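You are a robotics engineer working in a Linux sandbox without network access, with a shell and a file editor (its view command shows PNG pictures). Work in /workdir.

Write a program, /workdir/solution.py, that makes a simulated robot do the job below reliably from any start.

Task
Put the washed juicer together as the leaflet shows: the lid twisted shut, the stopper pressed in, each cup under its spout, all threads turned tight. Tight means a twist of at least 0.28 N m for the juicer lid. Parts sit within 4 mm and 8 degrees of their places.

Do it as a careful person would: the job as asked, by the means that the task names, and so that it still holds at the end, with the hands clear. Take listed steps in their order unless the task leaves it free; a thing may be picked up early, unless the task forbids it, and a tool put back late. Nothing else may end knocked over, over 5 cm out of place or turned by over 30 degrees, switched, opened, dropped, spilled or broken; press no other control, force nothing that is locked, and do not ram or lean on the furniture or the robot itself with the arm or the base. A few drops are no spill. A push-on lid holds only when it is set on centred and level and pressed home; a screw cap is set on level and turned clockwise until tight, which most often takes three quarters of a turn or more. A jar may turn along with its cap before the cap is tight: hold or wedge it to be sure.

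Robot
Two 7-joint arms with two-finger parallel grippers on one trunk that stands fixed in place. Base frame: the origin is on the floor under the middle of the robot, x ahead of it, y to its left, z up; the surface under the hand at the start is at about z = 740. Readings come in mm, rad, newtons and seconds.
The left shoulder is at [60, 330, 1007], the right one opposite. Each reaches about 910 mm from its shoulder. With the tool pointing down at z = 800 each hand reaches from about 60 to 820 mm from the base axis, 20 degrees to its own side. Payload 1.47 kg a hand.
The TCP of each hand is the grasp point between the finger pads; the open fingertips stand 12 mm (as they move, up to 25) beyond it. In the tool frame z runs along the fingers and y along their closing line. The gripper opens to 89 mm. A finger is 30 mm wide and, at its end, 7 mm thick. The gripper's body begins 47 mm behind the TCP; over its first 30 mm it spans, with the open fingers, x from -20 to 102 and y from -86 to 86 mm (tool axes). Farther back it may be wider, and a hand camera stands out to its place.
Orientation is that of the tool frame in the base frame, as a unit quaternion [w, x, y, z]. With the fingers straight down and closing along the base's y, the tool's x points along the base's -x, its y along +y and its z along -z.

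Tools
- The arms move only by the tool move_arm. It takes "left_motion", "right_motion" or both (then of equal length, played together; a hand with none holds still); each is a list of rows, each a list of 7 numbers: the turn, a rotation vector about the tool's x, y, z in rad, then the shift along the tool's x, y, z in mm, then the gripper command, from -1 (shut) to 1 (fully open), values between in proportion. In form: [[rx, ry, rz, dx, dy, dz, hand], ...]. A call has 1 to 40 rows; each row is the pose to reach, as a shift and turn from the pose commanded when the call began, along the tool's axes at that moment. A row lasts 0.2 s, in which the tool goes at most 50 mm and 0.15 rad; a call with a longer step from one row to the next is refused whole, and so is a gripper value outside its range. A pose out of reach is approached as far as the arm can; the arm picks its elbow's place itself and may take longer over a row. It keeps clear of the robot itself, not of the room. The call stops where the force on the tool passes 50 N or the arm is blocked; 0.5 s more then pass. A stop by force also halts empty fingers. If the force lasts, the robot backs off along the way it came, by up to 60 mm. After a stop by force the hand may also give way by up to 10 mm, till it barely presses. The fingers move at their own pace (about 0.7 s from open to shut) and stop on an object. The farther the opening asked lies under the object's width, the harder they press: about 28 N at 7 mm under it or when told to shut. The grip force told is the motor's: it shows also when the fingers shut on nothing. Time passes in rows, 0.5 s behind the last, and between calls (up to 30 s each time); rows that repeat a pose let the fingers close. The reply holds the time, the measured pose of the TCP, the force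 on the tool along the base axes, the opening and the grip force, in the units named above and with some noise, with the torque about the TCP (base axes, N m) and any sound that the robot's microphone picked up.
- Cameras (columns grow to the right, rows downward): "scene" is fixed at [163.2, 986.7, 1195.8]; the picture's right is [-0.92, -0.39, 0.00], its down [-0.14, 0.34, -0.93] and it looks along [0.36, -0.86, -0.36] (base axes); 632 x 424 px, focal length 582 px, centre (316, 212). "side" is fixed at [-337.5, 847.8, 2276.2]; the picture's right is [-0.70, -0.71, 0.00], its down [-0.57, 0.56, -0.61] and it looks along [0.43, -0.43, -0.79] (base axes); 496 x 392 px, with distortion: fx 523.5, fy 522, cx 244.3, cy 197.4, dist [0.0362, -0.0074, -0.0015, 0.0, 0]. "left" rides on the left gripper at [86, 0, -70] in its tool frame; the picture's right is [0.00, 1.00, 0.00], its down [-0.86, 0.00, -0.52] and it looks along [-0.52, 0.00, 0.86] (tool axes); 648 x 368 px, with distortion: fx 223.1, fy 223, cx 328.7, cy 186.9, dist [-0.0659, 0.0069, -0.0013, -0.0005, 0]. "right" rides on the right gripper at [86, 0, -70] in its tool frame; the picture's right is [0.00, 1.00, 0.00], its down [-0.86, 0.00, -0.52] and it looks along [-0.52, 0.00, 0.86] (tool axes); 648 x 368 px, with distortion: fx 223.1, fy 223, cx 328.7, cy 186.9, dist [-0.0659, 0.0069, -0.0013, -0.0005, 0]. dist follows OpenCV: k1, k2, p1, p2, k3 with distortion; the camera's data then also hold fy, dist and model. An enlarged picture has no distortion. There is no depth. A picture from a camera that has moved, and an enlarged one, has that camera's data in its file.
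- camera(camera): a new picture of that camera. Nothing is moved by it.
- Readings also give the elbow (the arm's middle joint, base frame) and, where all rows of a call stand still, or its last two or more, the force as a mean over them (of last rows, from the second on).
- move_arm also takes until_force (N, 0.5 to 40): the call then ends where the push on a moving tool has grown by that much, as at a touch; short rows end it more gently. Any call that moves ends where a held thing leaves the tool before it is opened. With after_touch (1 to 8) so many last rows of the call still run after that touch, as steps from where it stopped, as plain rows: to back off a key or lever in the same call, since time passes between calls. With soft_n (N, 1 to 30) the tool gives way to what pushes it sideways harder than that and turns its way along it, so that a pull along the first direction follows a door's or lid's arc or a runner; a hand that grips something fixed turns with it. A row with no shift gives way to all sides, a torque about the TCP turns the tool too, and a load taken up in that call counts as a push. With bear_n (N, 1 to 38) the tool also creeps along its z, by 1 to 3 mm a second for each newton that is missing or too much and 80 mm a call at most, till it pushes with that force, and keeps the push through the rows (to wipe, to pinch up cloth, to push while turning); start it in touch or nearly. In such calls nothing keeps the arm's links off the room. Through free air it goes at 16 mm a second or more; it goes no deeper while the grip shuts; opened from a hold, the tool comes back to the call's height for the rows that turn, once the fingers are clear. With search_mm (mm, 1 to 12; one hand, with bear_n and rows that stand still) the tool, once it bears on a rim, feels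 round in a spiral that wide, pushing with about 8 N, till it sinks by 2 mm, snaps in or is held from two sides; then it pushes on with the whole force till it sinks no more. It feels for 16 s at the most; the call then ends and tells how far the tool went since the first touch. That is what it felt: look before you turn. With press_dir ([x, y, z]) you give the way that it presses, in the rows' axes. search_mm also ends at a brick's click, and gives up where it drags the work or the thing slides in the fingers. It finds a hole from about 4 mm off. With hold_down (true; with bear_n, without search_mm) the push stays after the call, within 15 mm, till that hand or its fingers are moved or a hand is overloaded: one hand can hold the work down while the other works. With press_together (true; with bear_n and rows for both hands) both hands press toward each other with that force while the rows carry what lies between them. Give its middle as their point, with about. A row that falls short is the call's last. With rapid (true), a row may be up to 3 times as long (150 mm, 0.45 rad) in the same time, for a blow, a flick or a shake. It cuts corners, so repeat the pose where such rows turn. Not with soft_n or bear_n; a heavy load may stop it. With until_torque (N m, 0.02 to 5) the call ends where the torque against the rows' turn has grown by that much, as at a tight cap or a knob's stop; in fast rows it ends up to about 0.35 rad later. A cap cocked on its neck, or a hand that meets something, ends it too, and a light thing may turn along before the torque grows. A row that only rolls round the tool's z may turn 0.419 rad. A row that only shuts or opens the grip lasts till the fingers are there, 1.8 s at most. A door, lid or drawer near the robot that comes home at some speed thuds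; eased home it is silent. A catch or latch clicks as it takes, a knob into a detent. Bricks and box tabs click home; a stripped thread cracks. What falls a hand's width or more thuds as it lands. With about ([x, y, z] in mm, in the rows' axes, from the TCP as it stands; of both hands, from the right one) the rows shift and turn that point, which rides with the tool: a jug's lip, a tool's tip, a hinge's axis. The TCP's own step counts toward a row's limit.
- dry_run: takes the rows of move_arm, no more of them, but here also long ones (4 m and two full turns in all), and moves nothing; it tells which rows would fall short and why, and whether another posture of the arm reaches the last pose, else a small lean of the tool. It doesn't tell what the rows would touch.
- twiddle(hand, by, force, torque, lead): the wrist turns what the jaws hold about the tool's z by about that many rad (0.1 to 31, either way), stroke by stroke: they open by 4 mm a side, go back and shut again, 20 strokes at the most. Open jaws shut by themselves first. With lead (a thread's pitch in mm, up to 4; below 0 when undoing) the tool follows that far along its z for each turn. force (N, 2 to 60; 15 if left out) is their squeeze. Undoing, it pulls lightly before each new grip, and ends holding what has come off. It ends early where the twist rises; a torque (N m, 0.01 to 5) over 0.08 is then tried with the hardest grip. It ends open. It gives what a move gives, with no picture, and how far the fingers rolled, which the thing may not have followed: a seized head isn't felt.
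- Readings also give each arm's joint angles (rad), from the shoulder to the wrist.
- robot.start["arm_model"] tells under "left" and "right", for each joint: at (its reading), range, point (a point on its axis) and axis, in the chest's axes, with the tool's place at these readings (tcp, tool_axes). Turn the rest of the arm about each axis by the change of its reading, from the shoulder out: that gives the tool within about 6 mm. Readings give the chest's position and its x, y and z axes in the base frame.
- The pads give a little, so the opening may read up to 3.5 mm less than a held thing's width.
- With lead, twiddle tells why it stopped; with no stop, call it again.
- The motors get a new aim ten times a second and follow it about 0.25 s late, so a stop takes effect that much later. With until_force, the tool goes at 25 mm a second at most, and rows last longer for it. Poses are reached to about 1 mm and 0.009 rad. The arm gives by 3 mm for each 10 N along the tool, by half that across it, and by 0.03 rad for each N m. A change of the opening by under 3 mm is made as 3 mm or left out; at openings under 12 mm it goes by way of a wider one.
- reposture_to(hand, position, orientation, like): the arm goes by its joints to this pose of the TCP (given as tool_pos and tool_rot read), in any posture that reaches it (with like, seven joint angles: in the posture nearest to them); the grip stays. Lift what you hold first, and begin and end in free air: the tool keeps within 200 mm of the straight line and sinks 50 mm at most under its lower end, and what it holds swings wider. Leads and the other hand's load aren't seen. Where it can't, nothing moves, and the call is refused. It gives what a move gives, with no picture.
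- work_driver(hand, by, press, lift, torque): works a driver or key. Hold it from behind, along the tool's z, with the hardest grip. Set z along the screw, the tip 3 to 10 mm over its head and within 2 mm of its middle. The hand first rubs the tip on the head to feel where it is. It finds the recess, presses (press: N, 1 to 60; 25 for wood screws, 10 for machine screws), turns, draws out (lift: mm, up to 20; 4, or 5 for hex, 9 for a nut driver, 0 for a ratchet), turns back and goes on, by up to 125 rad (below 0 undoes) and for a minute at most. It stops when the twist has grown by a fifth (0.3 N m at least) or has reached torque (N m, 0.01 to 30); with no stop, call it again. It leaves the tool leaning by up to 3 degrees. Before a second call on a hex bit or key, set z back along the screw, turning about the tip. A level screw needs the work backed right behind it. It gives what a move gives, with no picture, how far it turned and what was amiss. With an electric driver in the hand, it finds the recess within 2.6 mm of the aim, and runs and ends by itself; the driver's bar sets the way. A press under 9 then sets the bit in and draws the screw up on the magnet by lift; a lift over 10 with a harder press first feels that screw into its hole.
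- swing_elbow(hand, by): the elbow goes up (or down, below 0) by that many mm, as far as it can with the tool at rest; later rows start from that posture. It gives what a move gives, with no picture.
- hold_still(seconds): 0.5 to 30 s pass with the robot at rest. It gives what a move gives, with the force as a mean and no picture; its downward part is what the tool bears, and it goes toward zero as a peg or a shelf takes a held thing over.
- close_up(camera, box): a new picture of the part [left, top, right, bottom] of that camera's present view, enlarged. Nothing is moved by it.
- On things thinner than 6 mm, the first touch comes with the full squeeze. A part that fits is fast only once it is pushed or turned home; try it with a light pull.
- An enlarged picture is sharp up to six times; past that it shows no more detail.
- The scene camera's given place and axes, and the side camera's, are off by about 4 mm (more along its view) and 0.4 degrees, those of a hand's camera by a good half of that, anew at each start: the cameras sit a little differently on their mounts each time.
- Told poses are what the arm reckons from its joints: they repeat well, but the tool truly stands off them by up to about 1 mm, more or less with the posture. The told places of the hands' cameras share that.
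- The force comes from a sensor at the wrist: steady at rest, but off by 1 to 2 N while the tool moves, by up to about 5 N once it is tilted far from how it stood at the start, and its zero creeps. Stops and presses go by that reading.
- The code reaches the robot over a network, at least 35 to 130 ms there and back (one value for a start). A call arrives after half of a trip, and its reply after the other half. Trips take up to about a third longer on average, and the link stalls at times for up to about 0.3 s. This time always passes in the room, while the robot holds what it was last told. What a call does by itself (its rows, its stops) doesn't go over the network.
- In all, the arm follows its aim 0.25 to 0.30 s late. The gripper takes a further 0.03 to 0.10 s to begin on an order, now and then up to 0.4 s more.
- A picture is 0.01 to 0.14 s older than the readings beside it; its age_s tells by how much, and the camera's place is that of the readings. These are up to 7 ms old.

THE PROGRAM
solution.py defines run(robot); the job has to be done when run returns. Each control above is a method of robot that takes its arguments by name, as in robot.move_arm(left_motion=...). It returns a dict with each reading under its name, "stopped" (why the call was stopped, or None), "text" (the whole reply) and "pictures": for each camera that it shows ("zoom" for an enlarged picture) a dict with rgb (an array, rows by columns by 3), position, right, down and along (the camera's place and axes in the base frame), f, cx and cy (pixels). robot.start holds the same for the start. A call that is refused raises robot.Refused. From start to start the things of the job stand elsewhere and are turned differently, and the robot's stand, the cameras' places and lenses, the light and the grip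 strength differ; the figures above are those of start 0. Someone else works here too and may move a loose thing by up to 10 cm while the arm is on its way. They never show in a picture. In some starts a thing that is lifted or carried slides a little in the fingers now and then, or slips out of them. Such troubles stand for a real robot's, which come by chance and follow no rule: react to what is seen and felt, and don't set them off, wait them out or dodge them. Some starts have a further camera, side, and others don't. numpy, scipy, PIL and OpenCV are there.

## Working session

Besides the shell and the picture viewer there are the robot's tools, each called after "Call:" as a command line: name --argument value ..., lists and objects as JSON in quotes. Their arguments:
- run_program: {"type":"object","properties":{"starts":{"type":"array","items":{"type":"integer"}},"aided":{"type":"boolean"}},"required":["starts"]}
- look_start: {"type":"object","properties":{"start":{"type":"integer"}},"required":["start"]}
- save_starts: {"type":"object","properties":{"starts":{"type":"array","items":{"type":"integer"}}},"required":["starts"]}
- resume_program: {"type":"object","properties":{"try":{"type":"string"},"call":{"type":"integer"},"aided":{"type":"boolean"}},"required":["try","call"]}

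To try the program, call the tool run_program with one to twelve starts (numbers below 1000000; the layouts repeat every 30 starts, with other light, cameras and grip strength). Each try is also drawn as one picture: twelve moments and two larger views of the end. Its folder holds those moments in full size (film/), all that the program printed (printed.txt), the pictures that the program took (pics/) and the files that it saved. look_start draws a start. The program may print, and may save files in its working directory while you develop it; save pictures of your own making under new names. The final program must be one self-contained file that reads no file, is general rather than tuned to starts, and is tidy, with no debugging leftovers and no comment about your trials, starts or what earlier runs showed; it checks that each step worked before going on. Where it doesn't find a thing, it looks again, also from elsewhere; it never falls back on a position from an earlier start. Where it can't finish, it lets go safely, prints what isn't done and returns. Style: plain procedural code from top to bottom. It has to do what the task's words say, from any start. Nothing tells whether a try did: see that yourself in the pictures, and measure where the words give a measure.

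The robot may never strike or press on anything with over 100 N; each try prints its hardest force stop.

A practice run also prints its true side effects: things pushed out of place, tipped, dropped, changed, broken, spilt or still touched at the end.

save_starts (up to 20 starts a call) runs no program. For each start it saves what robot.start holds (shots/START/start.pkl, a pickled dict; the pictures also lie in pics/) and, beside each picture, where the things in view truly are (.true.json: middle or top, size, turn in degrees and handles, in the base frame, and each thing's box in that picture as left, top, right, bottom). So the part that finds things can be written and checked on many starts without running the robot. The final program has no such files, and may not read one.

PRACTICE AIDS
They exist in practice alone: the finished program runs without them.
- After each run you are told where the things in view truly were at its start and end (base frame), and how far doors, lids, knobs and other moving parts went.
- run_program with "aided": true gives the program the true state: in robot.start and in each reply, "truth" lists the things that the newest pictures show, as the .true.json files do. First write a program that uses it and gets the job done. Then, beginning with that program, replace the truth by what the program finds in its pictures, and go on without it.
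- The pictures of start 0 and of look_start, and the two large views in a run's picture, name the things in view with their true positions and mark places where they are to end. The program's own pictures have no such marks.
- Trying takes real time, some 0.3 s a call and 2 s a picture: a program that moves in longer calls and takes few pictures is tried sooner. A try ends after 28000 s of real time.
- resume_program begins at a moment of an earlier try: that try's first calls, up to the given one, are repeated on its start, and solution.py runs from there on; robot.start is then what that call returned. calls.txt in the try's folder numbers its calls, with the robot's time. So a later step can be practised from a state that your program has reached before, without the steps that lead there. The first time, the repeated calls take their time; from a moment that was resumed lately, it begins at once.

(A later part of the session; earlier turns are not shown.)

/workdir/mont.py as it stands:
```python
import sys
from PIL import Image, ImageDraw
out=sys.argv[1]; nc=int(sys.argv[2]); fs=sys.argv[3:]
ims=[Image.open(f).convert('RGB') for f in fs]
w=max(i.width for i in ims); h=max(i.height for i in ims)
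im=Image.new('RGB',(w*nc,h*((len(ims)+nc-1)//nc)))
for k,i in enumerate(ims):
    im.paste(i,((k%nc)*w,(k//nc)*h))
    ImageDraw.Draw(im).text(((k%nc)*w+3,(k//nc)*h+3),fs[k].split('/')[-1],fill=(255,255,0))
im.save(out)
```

View /workdir/m.png

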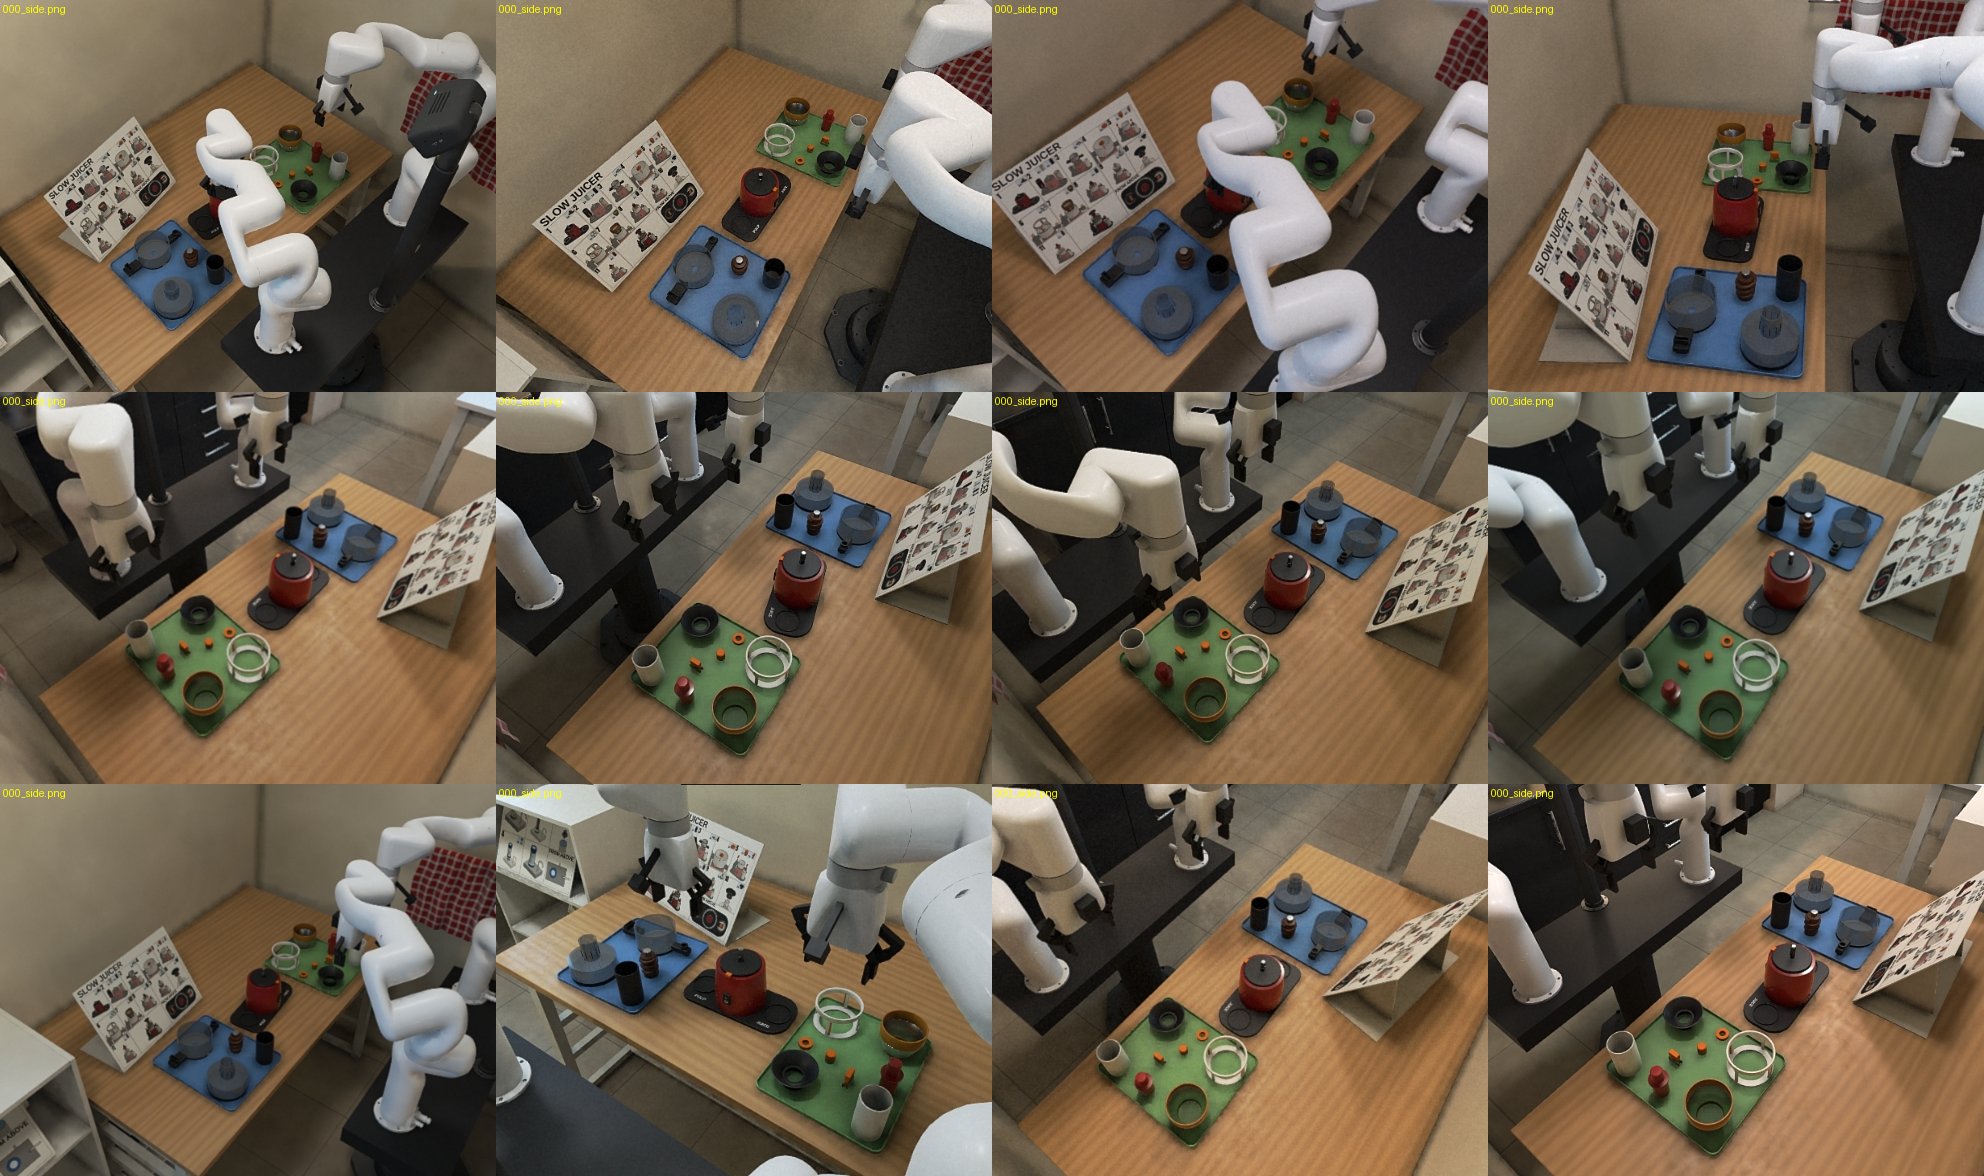

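```bash
cd /workdir; cat > kin.py <<'E'
import numpy as np, pickle
from scipy.spatial.transform import Rotation as Rot
def rot(v): return Rot.from_rotvec(v).as_matrix()
def rodr(a,t):
    K=np.array([[0,-a[2],a[1]],[a[2],0,-a[0]],[-a[1],a[0],0]])
    return np.eye(3)+np.sin(t)*K+(1-np.cos(t))*K@K
def fk(m,q):
    R=np.eye(3); t=np.array([0,0,1007.]); pts=[];axs=[]
    for i in range(7):
        a=np.array(m['axis'][i]); a=a/np.linalg.norm(a); p=np.array(m['point'][i])
        pts.append(R@p+t); axs.append(R@a)
        Q=rodr(a,q[i]-m['at'][i]); t=t+R@(p-Q@p); R=R@Q
    return R@np.array(m['tcp'])+t, R@np.array(m['tool_axes']).T, np.array(pts), np.array(axs)
def ik(m,p,R,q0,qref=None,it=200):
    q=np.array(q0,float); lo,hi=np.array(m['range']).T
    for k in range(it):
        x,X,pts,axs=fk(m,q)
        e=np.r_[(p-x)/300,Rot.from_matrix(R@X.T).as_rotvec()]
        J=np.vstack([np.cross(axs,x-pts).T/300,axs.T])
        Ji=J.T@np.linalg.inv(J@J.T+1e-3*np.eye(6))
        d=Ji@e
        if qref is not None and k<it-30: d+=(np.eye(7)-Ji@J)@(qref-q)*0.2
        d*=min(1,0.3/np.abs(d).max())
        q=np.clip(q+d,lo+0.03,hi-0.03)
        if np.abs(d).max()<1e-5: break
    x,X,pts,axs=fk(m,q)
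    return q,np.linalg.norm(p-x),np.linalg.norm(Rot.from_matrix(R@X.T).as_rotvec())
def ori(yaw,tilt):
    R0=np.array([[1,0,0],[0,-1,0],[0,0,-1.]])
    return Rot.from_euler('z',yaw,degrees=True).as_matrix()@Rot.from_euler('y',-tilt,degrees=True).as_matrix()@R0
if __name__=='__main__':
    np.set_printoptions(precision=2,suppress=True,linewidth=150)
    st=pickle.load(open('shots/0/start.pkl','rb'))
    for h in('left','right'):
        m=st['arm_model'][h]
        x,X,pts,axs=fk(m,np.zeros(7)); print(h,x,'\n',X,'\n',pts,'\n',axs)
    sh={'left':np.array([60,330.]),'right':np.array([60,-330.])}
    for h,mo in [('right',(641,169)),('right',(646,104)),('right',(657,61)),('right',(599,127)),('right',(549,118)),('right',(506,110)),('right',(546,-30)),('left',(656,5)),('left',(546,-33)),('left',(641,169)),('left',(506,110))]:
        m=st['arm_model'][h]; d=np.array(mo)-sh[h]; yaw=np.degrees(np.arctan2(d[1],d[0]))
        out=[]
        for z in (900,950,1000,1050,1100,1150,1200):
            for tilt in range(0,91,2):
                R=ori(yaw,tilt); p=np.r_[mo,z]
                w=p-R[:,2]*247-R[:,0]*76
                if np.linalg.norm(w-np.r_[sh[h],1007])<644: break
            out.append(tilt)
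        print(h,mo,round(np.linalg.norm(d)),round(yaw),out)
E
python3 kin.py
```

```text
left [ -41.1   330.07 1889.46] 
 [[-1. -0. -0.]
 [ 0. -1. -0.]
 [-0. -0.  1.]] 
 [[  60.    330.   1007.  ]
 [  60.    330.   1007.  ]
 [  59.96  329.99 1300.01]
 [ 112.44  329.99 1300.04]
 [  34.87  329.96 1642.62]
 [  34.87  329.96 1642.62]
 [ -41.09  330.   1739.66]] 
 [[ 0.  0. -1.]
 [-0.  1.  0.]
 [ 0.  0. -1.]
 [-0.  1.  0.]
 [ 0.  0. -1.]
 [-0.  1.  0.]
 [ 0.  0. -1.]]
right [ -41.23 -329.85 1889.26] 
 [[-1.  0. -0.]
 [-0. -1.  0.]
 [-0.  0.  1.]] 
 [[  60.   -330.   1007.  ]
 [  60.   -330.   1007.  ]
 [  59.93 -329.99 1300.02]
 [ 112.43 -329.96 1299.98]
 [  34.87 -329.95 1642.47]
 [  34.87 -329.95 1642.47]
 [ -41.23 -329.94 1739.46]] 
 [[ 0.  0.  1.]
 [-0.  1.  0.]
 [-0.  0.  1.]
 [ 0.  1.  0.]
 [-0.  0.  1.]
 [ 0.  1. -0.]
 [-0.  0.  1.]]
right (641, 169) 766 41 [14, 18, 20, 24, 30, 34, 40]
right (646, 104) 729 37 [6, 10, 12, 16, 22, 28, 34]
right (657, 61) 714 33 [2, 6, 10, 14, 18, 24, 30]
right (599, 127) 707 40 [2, 4, 8, 12, 18, 22, 30]
right (549, 118) 663 42 [0, 0, 0, 4, 8, 14, 22]
right (506, 110) 627 45 [0, 0, 0, 0, 2, 8, 14]
right (546, -30) 571 32 [0, 0, 0, 0, 0, 0, 6]
left (656, 5) 679 -29 [0, 0, 2, 6, 12, 18, 24]
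left (546, -33) 607 -37 [0, 0, 0, 0, 0, 4, 12]
left (641, 169) 603 -15 [0, 0, 0, 0, 0, 4, 10]
left (506, 110) 497 -26 [0, 0, 0, 0, 0, 0, 0]
```

```bash
cd /workdir; cat > lib.py <<'E'
import numpy as np, pickle, time
from scipy.spatial.transform import Rotation as Rot
from kin import *
np.set_printoptions(precision=2,suppress=True,linewidth=170)
S={}
SH={'left':np.array([60,330.]),'right':np.array([60,-330.])}
def init(robot,grips=None):
    S['robot']=robot; S['r']=robot.start; S['grip']=dict(grips or {'left':1.0,'right':1.0})
    S['model']=robot.start.get('arm_model') or pickle.load(open('/workdir/shots/0/start.pkl','rb'))['arm_model']
    S['truth']={t['name']:t for t in robot.start.get('truth',[])}
def pose(h):
    r=S['r']; q=r[h+'_tool_rot']
    return np.array(r[h+'_tool_pos'],float), Rot.from_quat([q[1],q[2],q[3],q[0]]).as_matrix()
def call(name,**k):
    r=getattr(S['robot'],name)(**k)
    if 'time' in r: S['r']=r
    extra=[l for l in r['text'].split('\n') if not any(l.startswith(a) for a in ('time:','left_','right_','chest','left joints allow','right joints allow','taken','stops so far')) and 'times; it has' not in l]
    if extra: print('   !',name,extra)
    return r
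def rows_to(h,p,R,step=45,turn=0.14,g=None):
    p0,R0=pose(h); d=R0.T@(np.array(p)-p0); w=Rot.from_matrix(R0.T@R).as_rotvec()
    n=int(max(1,np.ceil(np.linalg.norm(d)/step),np.ceil(np.linalg.norm(w)/turn)))
    if g is not None: S['grip'][h]=g
    return [[*(w*i/n),*(d*i/n),S['grip'][h]] for i in range(1,n+1)]
def go(h,p,R=None,step=45,g=None,fine=False,**k):
    if R is None: R=pose(h)[1]
    while True:
        rows=rows_to(h,p,R,step,g=g)
        r=call('move_arm',**{h+'_motion':[[float(v) for v in x] for x in rows[:40]]},**k)
        if len(rows)<=40 or r['stopped']: break
    if fine:
        for i in range(2):
            if np.linalg.norm(pose(h)[0]-p)<0.3: break
            r=call('move_arm',**{h+'_motion':[[float(v) for v in x] for x in rows_to(h,p,R,step)]})
    return r
def grip(h,w,n=1):
    S['grip'][h]=float(np.clip(w/89*2-1,-1,1))
    r=call('move_arm',**{h+'_motion':[[0,0,0,0,0,0,S['grip'][h]]]*n})
    return r[h+'_opening']
def roll(h,a):
    n=int(np.ceil(abs(a)/0.4))
    return call('move_arm',**{h+'_motion':[[0,0,a*i/n,0,0,0,S['grip'][h]] for i in range(1,n+1)]})
def st(h,tag=''):
    r=S['r']; p,R=pose(h)
    print(tag,h,'t',r['time'],p,'tilt %.1f'%np.degrees(np.arccos(-R[2,2])),'F',r[h+'_force'],'T',r[h+'_ft_torque'],'o',r[h+'_opening'],r[h+'_grasp_force'],'q',np.array(r[h+'_joint angles']),'el',r[h+'_elbow'])
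def azim(h,p):
    d=np.array(p[:2])-SH[h]; return np.degrees(np.arctan2(d[1],d[0]))
CAMP=np.array([86,0,-70.]); CAMA=np.array([-0.5183,0,0.8552])
def view_pose(target,yaw,tilt,dist,up=0):
    R=ori(yaw,tilt); a=R@(rot([0,np.radians(up),0])@CAMA)
    return np.array(target)-a*dist-R@CAMP,R
def proj(c,P):
    d=np.atleast_2d(P)-c['position']; z=d@c['along']; x=d@c['right']/z; y=d@c['down']/z
    if 'dist' in c:
        k1,k2,p1,p2,k3=c['dist']; r2=x*x+y*y; s=1+k1*r2+k2*r2**2+k3*r2**3
        x,y=x*s+2*p1*x*y+p2*(r2+2*x*x),y*s+p1*(r2+2*y*y)+2*p2*x*y
    return np.c_[c['f']*x+c['cx'],c.get('fy',c['f'])*y+c['cy']]
def camof(h):
    if h in('left','right'):
        p,R=pose(h); return dict(position=p+R@CAMP,along=R@CAMA,right=R[:,1],down=R@np.array([-0.8552,0,-0.5183]),f=223.1,cx=328.7,cy=186.9,dist=[-0.0659,0.0069,0,0,0])
    if h not in S: S[h]=call('camera',camera=h)['pictures'][h]
    return S[h]
def zoom(h,P,size):
    c=camof(h); u=proj(c,P)[0]; z=(np.array(P)-c['position'])@c['along']; r=c['f']*size/2/z
    W,H={'scene':(632,424),'side':(496,392)}.get(h,(648,368))
    box=[max(0,u[0]-r),max(0,u[1]-r),min(W,u[0]+r),min(H,u[1]+r)]
    try: return call('close_up',camera=h,box=[int(round(b)) for b in box])['pictures']['zoom']
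    except Exception as e: print('zoom failed',e)
def T(n):
    return [np.array(t['centre']) for k,t in S['truth'].items() if n in k][0]
E
cat > solution.py <<'E'
import sys; sys.path.insert(0,'/workdir')
from lib import *
def run(robot):
    init(robot)
    roll('left',-2.7); st('left'); roll('right',2.6); st('right')
    for h,names in (('left',['bowl','auger','lid','pulp cup','motor']),('right',['cage','strainer','hopper','pusher','gate','stopper','seal','juice cup'])):
        for n in names:
            c=T(n); size=max([t['size'] for k,t in S['truth'].items() if n in k][0])*1.2+10
            if n=='motor': c=c+[0,0,60]; size=150
            for tilt in (30,0):
                p,R=view_pose(c,azim(h,c),tilt,270 if n!='motor' else 220)
                go(h,p,R); st(h,n); zoom(h,c,size)
                if n=='bowl':
                    zoom(h,c+[0,-95,-10],70); zoom(h,c+[0,95,-10],70); zoom(h,c+[0,0,-25],70)
        if h=='left': go(h,[350,350,1100],ori(0,0))
E
```

```text
(no output)
```

Call:
run_program --starts '[0]' --aided true

```text
start 0: the program ran to its end; ended at 54 s after 61 calls; force stops 0; side effects: none; picture: runs/005_start0/film.png
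truly, at the start (base frame, mm): juicer motor middle [506.0, 110.0, 825.0], turned -96.0 degrees; black pulp cup middle [330.0, 325.0, 794.0], turned -90.0 degrees; white juice cup middle [336.0, -300.0, 794.0], turned -90.0 degrees; juicing bowl middle [542.0, 417.0, 777.0], turned -90.0 degrees; orange shaft seal middle [456.0, -105.0, 748.0], turned -90.0 degrees; white wiper cage middle [558.0, -132.0, 776.0], turned -90.0 degrees; juicer strainer middle [561.0, -280.0, 782.0], turned -90.0 degrees; brown auger middle [428.0, 347.0, 784.0], turned -90.0 degrees; black hopper middle [355.0, -130.0, 765.0], turned -90.0 degrees; red pusher middle [440.0, -300.0, 790.0], turned -90.0 degrees; orange pulp gate middle [413.0, -227.0, 762.0], turned -90.0 degrees; juicer lid middle [360.0, 480.0, 798.0], turned -90.0 degrees; orange juice stopper middle [446.0, -170.0, 757.0], turned -90.0 degrees; blue tray middle [450.0, 417.0, 746.0], turned -90.0 degrees; green tray middle [458.0, -205.0, 748.0], turned -90.0 degrees
truly, at the end (base frame, mm): juicer motor middle [506.0, 110.0, 825.0], turned -96.0 degrees; black pulp cup middle [330.0, 325.0, 794.0], turned -90.0 degrees; white juice cup middle [336.0, -300.0, 794.0], turned -90.0 degrees; juicing bowl middle [542.0, 417.0, 777.0], turned -90.0 degrees; orange shaft seal middle [456.0, -105.0, 748.0], turned -90.0 degrees; white wiper cage middle [558.0, -132.0, 776.0], turned -90.0 degrees; juicer strainer middle [561.0, -280.0, 782.0], turned -90.0 degrees; brown auger middle [428.0, 347.0, 784.0], turned -90.0 degrees; black hopper middle [355.0, -130.0, 765.0], turned -90.0 degrees; red pusher middle [440.0, -300.0, 790.0], turned -90.0 degrees; orange pulp gate middle [413.0, -227.0, 762.0], turned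 -90.0 degrees; juicer lid middle [360.0, 480.0, 798.0], turned -90.0 degrees; orange juice stopper middle [446.0, -170.0, 757.0], turned -90.0 degrees; green tray middle [458.0, -205.0, 748.0], turned -90.0 degrees; blue tray middle [450.0, 417.0, 746.0], turned -90.0 degrees; tea towel middle [50.0, -575.0, 999.0], its own corners [[266.0, -569.0, 847.0], [-153.0, -563.0, 833.0], [-162.0, -582.0, 852.0], [245.0, -591.0, 835.0]], 6% lying open
]
strainer right t 31.2 [ 526.8 -283.3  947.6] tilt 30.0 F [0.2, 0.1, -0.5] T [-0.01, 0.0, -0.01] o 88.8 0.1 q [ 0.27 -0.25 -0.19  2.58 -0.12  0.29  0.09] el [39.8, -345.8, 1303.9]
strainer right t 33.0 [ 615.4 -273.9  943.4] tilt 0.3 F [-0.4, -0.3, -0.3] T [0.04, -0.04, -0.01] o 88.8 0.1 q [ 0.29  0.32 -0.21  1.71  0.07  1.12 -0.05] el [197.9, -301.0, 1269.0]
hopper right t 35.3 [ 325.8 -149.6  931.4] tilt 30.3 F [-0.2, -0.4, -0.7] T [0.08, -0.06, 0.01] o 88.8 0.0 q [ 0.58 -0.9   0.02  3.05  0.04  0.46 -0.02] el [-106.0, -438.0, 1230.0]
hopper right t 36.9 [ 400.9 -100.   925.8] tilt 0.5 F [0.1, 0.2, -0.3] T [-0.02, 0.03, 0.01] o 88.8 0.0 q [ 0.55 -0.14  0.04  2.32  0.01  0.97 -0.01] el [68.1, -323.0, 1303.9]
pusher right t 38.9 [ 406.  -302.3  955.8] tilt 30.2 F [-0.2, -0.3, -0.7] T [0.04, -0.06, 0.02] o 88.8 0.0 q [ 0.18 -0.81 -0.13  2.93 -0.18  0.48  0.12] el [-110.8, -369.2, 1247.9]
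pusher right t 40.5 [ 494.1 -296.3  951.1] tilt 0.2 F [0.1, 0.0, -0.3] T [0.0, 0.0, 0.01] o 88.8 0.0 q [ 0.28 -0.1  -0.19  2.2  -0.02  1.04  0.02] el [84.1, -334.1, 1304.0]
gate right t 42.1 [ 380.4 -235.7  929. ] tilt 29.8 F [-0.3, -0.3, -0.7] T [0.05, -0.07, 0.02] o 88.8 0.0 q [ 0.34 -0.81 -0.07  3.02 -0.13  0.41  0.1 ] el [-105.1, -392.0, 1246.9]
gate right t 43.7 [ 465.2 -212.   923.4] tilt 0.3 F [-0.2, -0.1, -0.1] T [0.01, -0.02, 0.01] o 88.8 0.0 q [ 0.41 -0.1  -0.13  2.29 -0.01  0.96  0.01] el [82.0, -327.9, 1304.0]
stopper right t 45.2 [ 414.8 -183.1  922.5] tilt 30.1 F [-0.7, -0.3, -0.5] T [0.07, -0.13, 0.01] o 88.8 0.0 q [ 0.42 -0.53 -0.04  2.88 -0.07  0.26  0.05] el [-31.9, -374.2, 1286.9]
stopper right t 46.8 [ 495.5 -148.9  917.8] tilt 0.1 F [0.0, 0.1, 0.0] T [-0.01, 0.02, -0.01] o 88.8 0.1 q [ 0.46  0.06 -0.07  2.12  0.    0.96 -0.01] el [125.0, -301.9, 1296.1]
seal right t 48.6 [ 426.7 -121.6  914.9] tilt 30.1 F [-0.2, -0.3, -0.1] T [0.06, -0.05, 0.0] o 88.8 0.0 q [ 0.51 -0.34  0.01  2.78 -0.    0.18  0.01] el [17.1, -354.0, 1301.0]
seal right t 50.2 [502.6 -78.6 909. ] tilt 0.1 F [-0.1, 0.0, -0.1] T [0.0, -0.01, 0.01] o 88.8 0.1 q [ 0.51  0.19  0.01  1.98 -0.    0.97  0.01] el [153.1, -278.2, 1285.0]
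juice cup right t 52.5 [ 303.  -304.5  959.3] tilt 30.2 F [-0.5, -0.4, -0.6] T [0.05, -0.11, 0.01] o 88.8 0.0 q [ 0.23 -1.54 -0.14  3.14 -0.21  1.02  0.14] el [-221.9, -401.8, 1068.1]
juice cup right t 54.2 [ 390.2 -293.7  955.1] tilt 0.1 F [-0.3, 0.0, -0.4] T [0.0, -0.03, 0.01] o 88.8 0.0 q [ 0.35 -0.47 -0.21  2.51 -0.11  1.09  0.09] el [-18.0, -370.1, 1290.9]
```

```bash
cd /workdir; d=$(ls -d runs/* | tail -1); cat $d/printed.txt | cut -c1-250; f=($(ls $d/pics/*zoom.png)); python3 mont.py m.png 3 ${f[@]:0:16}; python3 mont.py m2.png 3 ${f[@]:16:16}
```

```text
 left t 2.0 [ 418.7  198.7 1048.4] tilt 0.1 F [0.1, -0.2, 0.0] T [0.02, 0.01, 0.0] o 88.8 0.0 q [ 0.27 -0.33  0.07  2.14  0.02  1.33 -0.11] el [14.9, 339.0, 1301.1]
 right t 4.1 [ 342.1 -190.9 1129.3] tilt 0.3 F [0.4, 0.1, -0.4] T [-0.02, 0.07, 0.01] o 88.8 0.1 q [ 0.5  -0.52 -0.03  2.06 -0.01  1.61 -0.06] el [-27.9, -379.1, 1287.0]
bowl left t 6.0 [509.  410.7 943.9] tilt 29.9 F [0.4, -0.4, 1.5] T [0.03, 0.15, 0.02] o 88.8 0.1 q [-0.04 -0.29 -0.15  2.63 -0.1   0.28  0.07] el [26.0, 336.2, 1302.9]
bowl left t 8.0 [596.  426.6 938.3] tilt 0.4 F [-0.3, -0.3, -0.6] T [0.04, -0.03, 0.0] o 88.8 0.1 q [-0.02  0.27 -0.17  1.79  0.04  1.08 -0.02] el [187.9, 341.9, 1276.1]
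auger left t 10.1 [393.6 346.2 949.5] tilt 30.0 F [0.2, 0.0, 1.2] T [-0.02, 0.13, -0.01] o 88.8 0.0 q [-0.   -0.86 -0.06  2.98 -0.09  0.5   0.05] el [-128.1, 333.0, 1238.0]
auger left t 11.7 [482.2 349.7 946.1] tilt 0.3 F [0.3, 0.3, -0.2] T [-0.05, 0.02, -0.01] o 88.8 0.0 q [ 0.05 -0.13 -0.1   2.25 -0.01  1.02  0.  ] el [73.0, 334.0, 1304.0]
lid left t 13.6 [329.  464.6 963.6] tilt 30.1 F [0.8, -0.1, 1.3] T [-0.03, 0.17, 0.02] o 88.8 0.1 q [-0.3  -1.11 -0.2   3.02 -0.29  0.71  0.2 ] el [-171.2, 269.1, 1184.1]
lid left t 15.2 [408.4 504.6 959.3] tilt 0.1 F [0.5, 0.2, -0.3] T [-0.03, 0.05, 0.0] o 88.8 0.0 q [-0.14 -0.27 -0.3   2.33 -0.09  1.07  0.08] el [28.1, 341.0, 1303.0]
pulp cup left t 17.4 [296.1 325.5 959.8] tilt 29.8 F [0.5, 0.0, 1.7] T [0.0, 0.18, -0.02] o 88.8 0.1 q [ 0.06 -1.59 -0.04  3.15 -0.06  1.06  0.04] el [-233.0, 349.0, 1055.0]
pulp cup left t 19.1 [384.4 323.9 955. ] tilt 0.2 F [0.2, 0.2, -0.3] T [-0.04, 0.03, -0.01] o 88.8 0.1 q [ 0.09 -0.49 -0.07  2.54 -0.03  1.09  0.03] el [-31.1, 342.1, 1290.2]
motor left t 21.0 [ 474.7  125.  1001.8] tilt 30.1 F [0.2, -0.1, 1.5] T [0.06, 0.11, 0.0] o 88.8 0.0 q [ 0.34 -0.37  0.12  2.52  0.08  0.47 -0.06] el [3.9, 344.1, 1299.1]
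motor left t 22.5 [ 531.7   98.4 1003.3] tilt 0.1 F [0.0, 0.2, 0.2] T [-0.03, -0.01, 0.0] o 88.8 0.1 q [ 0.33  0.17  0.14  1.73 -0.03  1.24  0.02] el [151.9, 291.0, 1287.0]
cage right t 27.6 [ 526.8 -143.9  943.1] tilt 29.9 F [0.0, 0.3, -0.4] T [-0.02, -0.01, -0.02] o 88.8 0.1 q [ 0.43 -0.13 -0.06  2.48 -0.02  0.27  0.01] el [74.9, -326.1, 1303.9]
cage right t 29.1 [ 608.7 -111.4  937.5] tilt 0.4 F [0.2, -0.5, -0.3] T [0.08, 0.02, 0.01] o 88.8 0.1 q [ 0.42  0.43 -0.05  1.57  0.02  1.15 -0.01] el [215.1, -263.0, 1252.2]
strainer right t 31.2 [ 526.8 -283.3  947.6] tilt 30.0 F [0.2, 0.1, -0.5] T [-0.01, 0.0, -0.01] o 88.8 0.1 q [ 0.27 -0.25 -0.19  2.58 -0.12  0.29  0.09] el [39.8, -345.8, 1303.9]
strainer right t 33.0 [ 615.4 -273.9  943.4] tilt 0.3 F [-0.4, -0.3, -0.3] T [0.04, -0.04, -0.01] o 88.8 0.1 q [ 0.29  0.32 -0.21  1.71  0.07  1.12 -0.05] el [197.9, -301.0, 1269.0]
hopper right t 35.3 [ 325.8 -149.6  931.4] tilt 30.3 F [-0.2, -0.4, -0.7] T [0.08, -0.06, 0.01] o 88.8 0.0 q [ 0.58 -0.9   0.02  3.05  0.04  0.46 -0.02] el [-106.0, -438.0, 1230.0]
hopper right t 36.9 [ 400.9 -100.   925.8] tilt 0.5 F [0.1, 0.2, -0.3] T [-0.02, 0.03, 0.01] o 88.8 0.0 q [ 0.55 -0.14  0.04  2.32  0.01  0.97 -0.01] el [68.1, -323.0, 1303.9]
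pusher right t 38.9 [ 406.  -302.3  955.8] tilt 30.2 F [-0.2, -0.3, -0.7] T [0.04, -0.06, 0.02] o 88.8 0.0 q [ 0.18 -0.81 -0.13  2.93 -0.18  0.48  0.12] el [-110.8, -369.2, 1247.9]
pusher right t 40.5 [ 494.1 -296.3  951.1] tilt 0.2 F [0.1, 0.0, -0.3] T [0.0, 0.0, 0.01] o 88.8 0.0 q [ 0.28 -0.1  -0.19  2.2  -0.02  1.04  0.02] el [84.1, -334.1, 1304.0]
gate right t 42.1 [ 380.4 -235.7  929. ] tilt 29.8 F [-0.3, -0.3, -0.7] T [0.05, -0.07, 0.02] o 88.8 0.0 q [ 0.34 -0.81 -0.07  3.02 -0.13  0.41  0.1 ] el [-105.1, -392.0, 1246.9]
gate right t 43.7 [ 465.2 -212.   923.4] tilt 0.3 F [-0.2, -0.1, -0.1] T [0.01, -0.02, 0.01] o 88.8 0.0 q [ 0.41 -0.1  -0.13  2.29 -0.01  0.96  0.01] el [82.0, -327.9, 1304.0]
stopper right t 45.2 [ 414.8 -183.1  922.5] tilt 30.1 F [-0.7, -0.3, -0.5] T [0.07, -0.13, 0.01] o 88.8 0.0 q [ 0.42 -0.53 -0.04  2.88 -0.07  0.26  0.05] el [-31.9, -374.2, 1286.9]
stopper right t 46.8 [ 495.5 -148.9  917.8] tilt 0.1 F [0.0, 0.1, 0.0] T [-0.01, 0.02, -0.01] o 88.8 0.1 q [ 0.46  0.06 -0.07  2.12  0.    0.96 -0.01] el [125.0, -301.9, 1296.1]
seal right t 48.6 [ 426.7 -121.6  914.9] tilt 30.1 F [-0.2, -0.3, -0.1] T [0.06, -0.05, 0.0] o 88.8 0.0 q [ 0.51 -0.34  0.01  2.78 -0.    0.18  0.01] el [17.1, -354.0, 1301.0]
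seal right t 50.2 [502.6 -78.6 909. ] tilt 0.1 F [-0.1, 0.0, -0.1] T [0.0, -0.01, 0.01] o 88.8 0.1 q [ 0.51  0.19  0.01  1.98 -0.    0.97  0.01] el [153.1, -278.2, 1285.0]
juice cup right t 52.5 [ 303.  -304.5  959.3] tilt 30.2 F [-0.5, -0.4, -0.6] T [0.05, -0.11, 0.01] o 88.8 0.0 q [ 0.23 -1.54 -0.14  3.14 -0.21  1.02  0.14] el [-221.9, -401.8, 1068.1]
juice cup right t 54.2 [ 390.2 -293.7  955.1] tilt 0.1 F [-0.3, 0.0, -0.4] T [0.0, -0.03, 0.01] o 88.8 0.0 q [ 0.35 -0.47 -0.21  2.51 -0.11  1.09  0.09] el [-18.0, -370.1, 1290.9]
```

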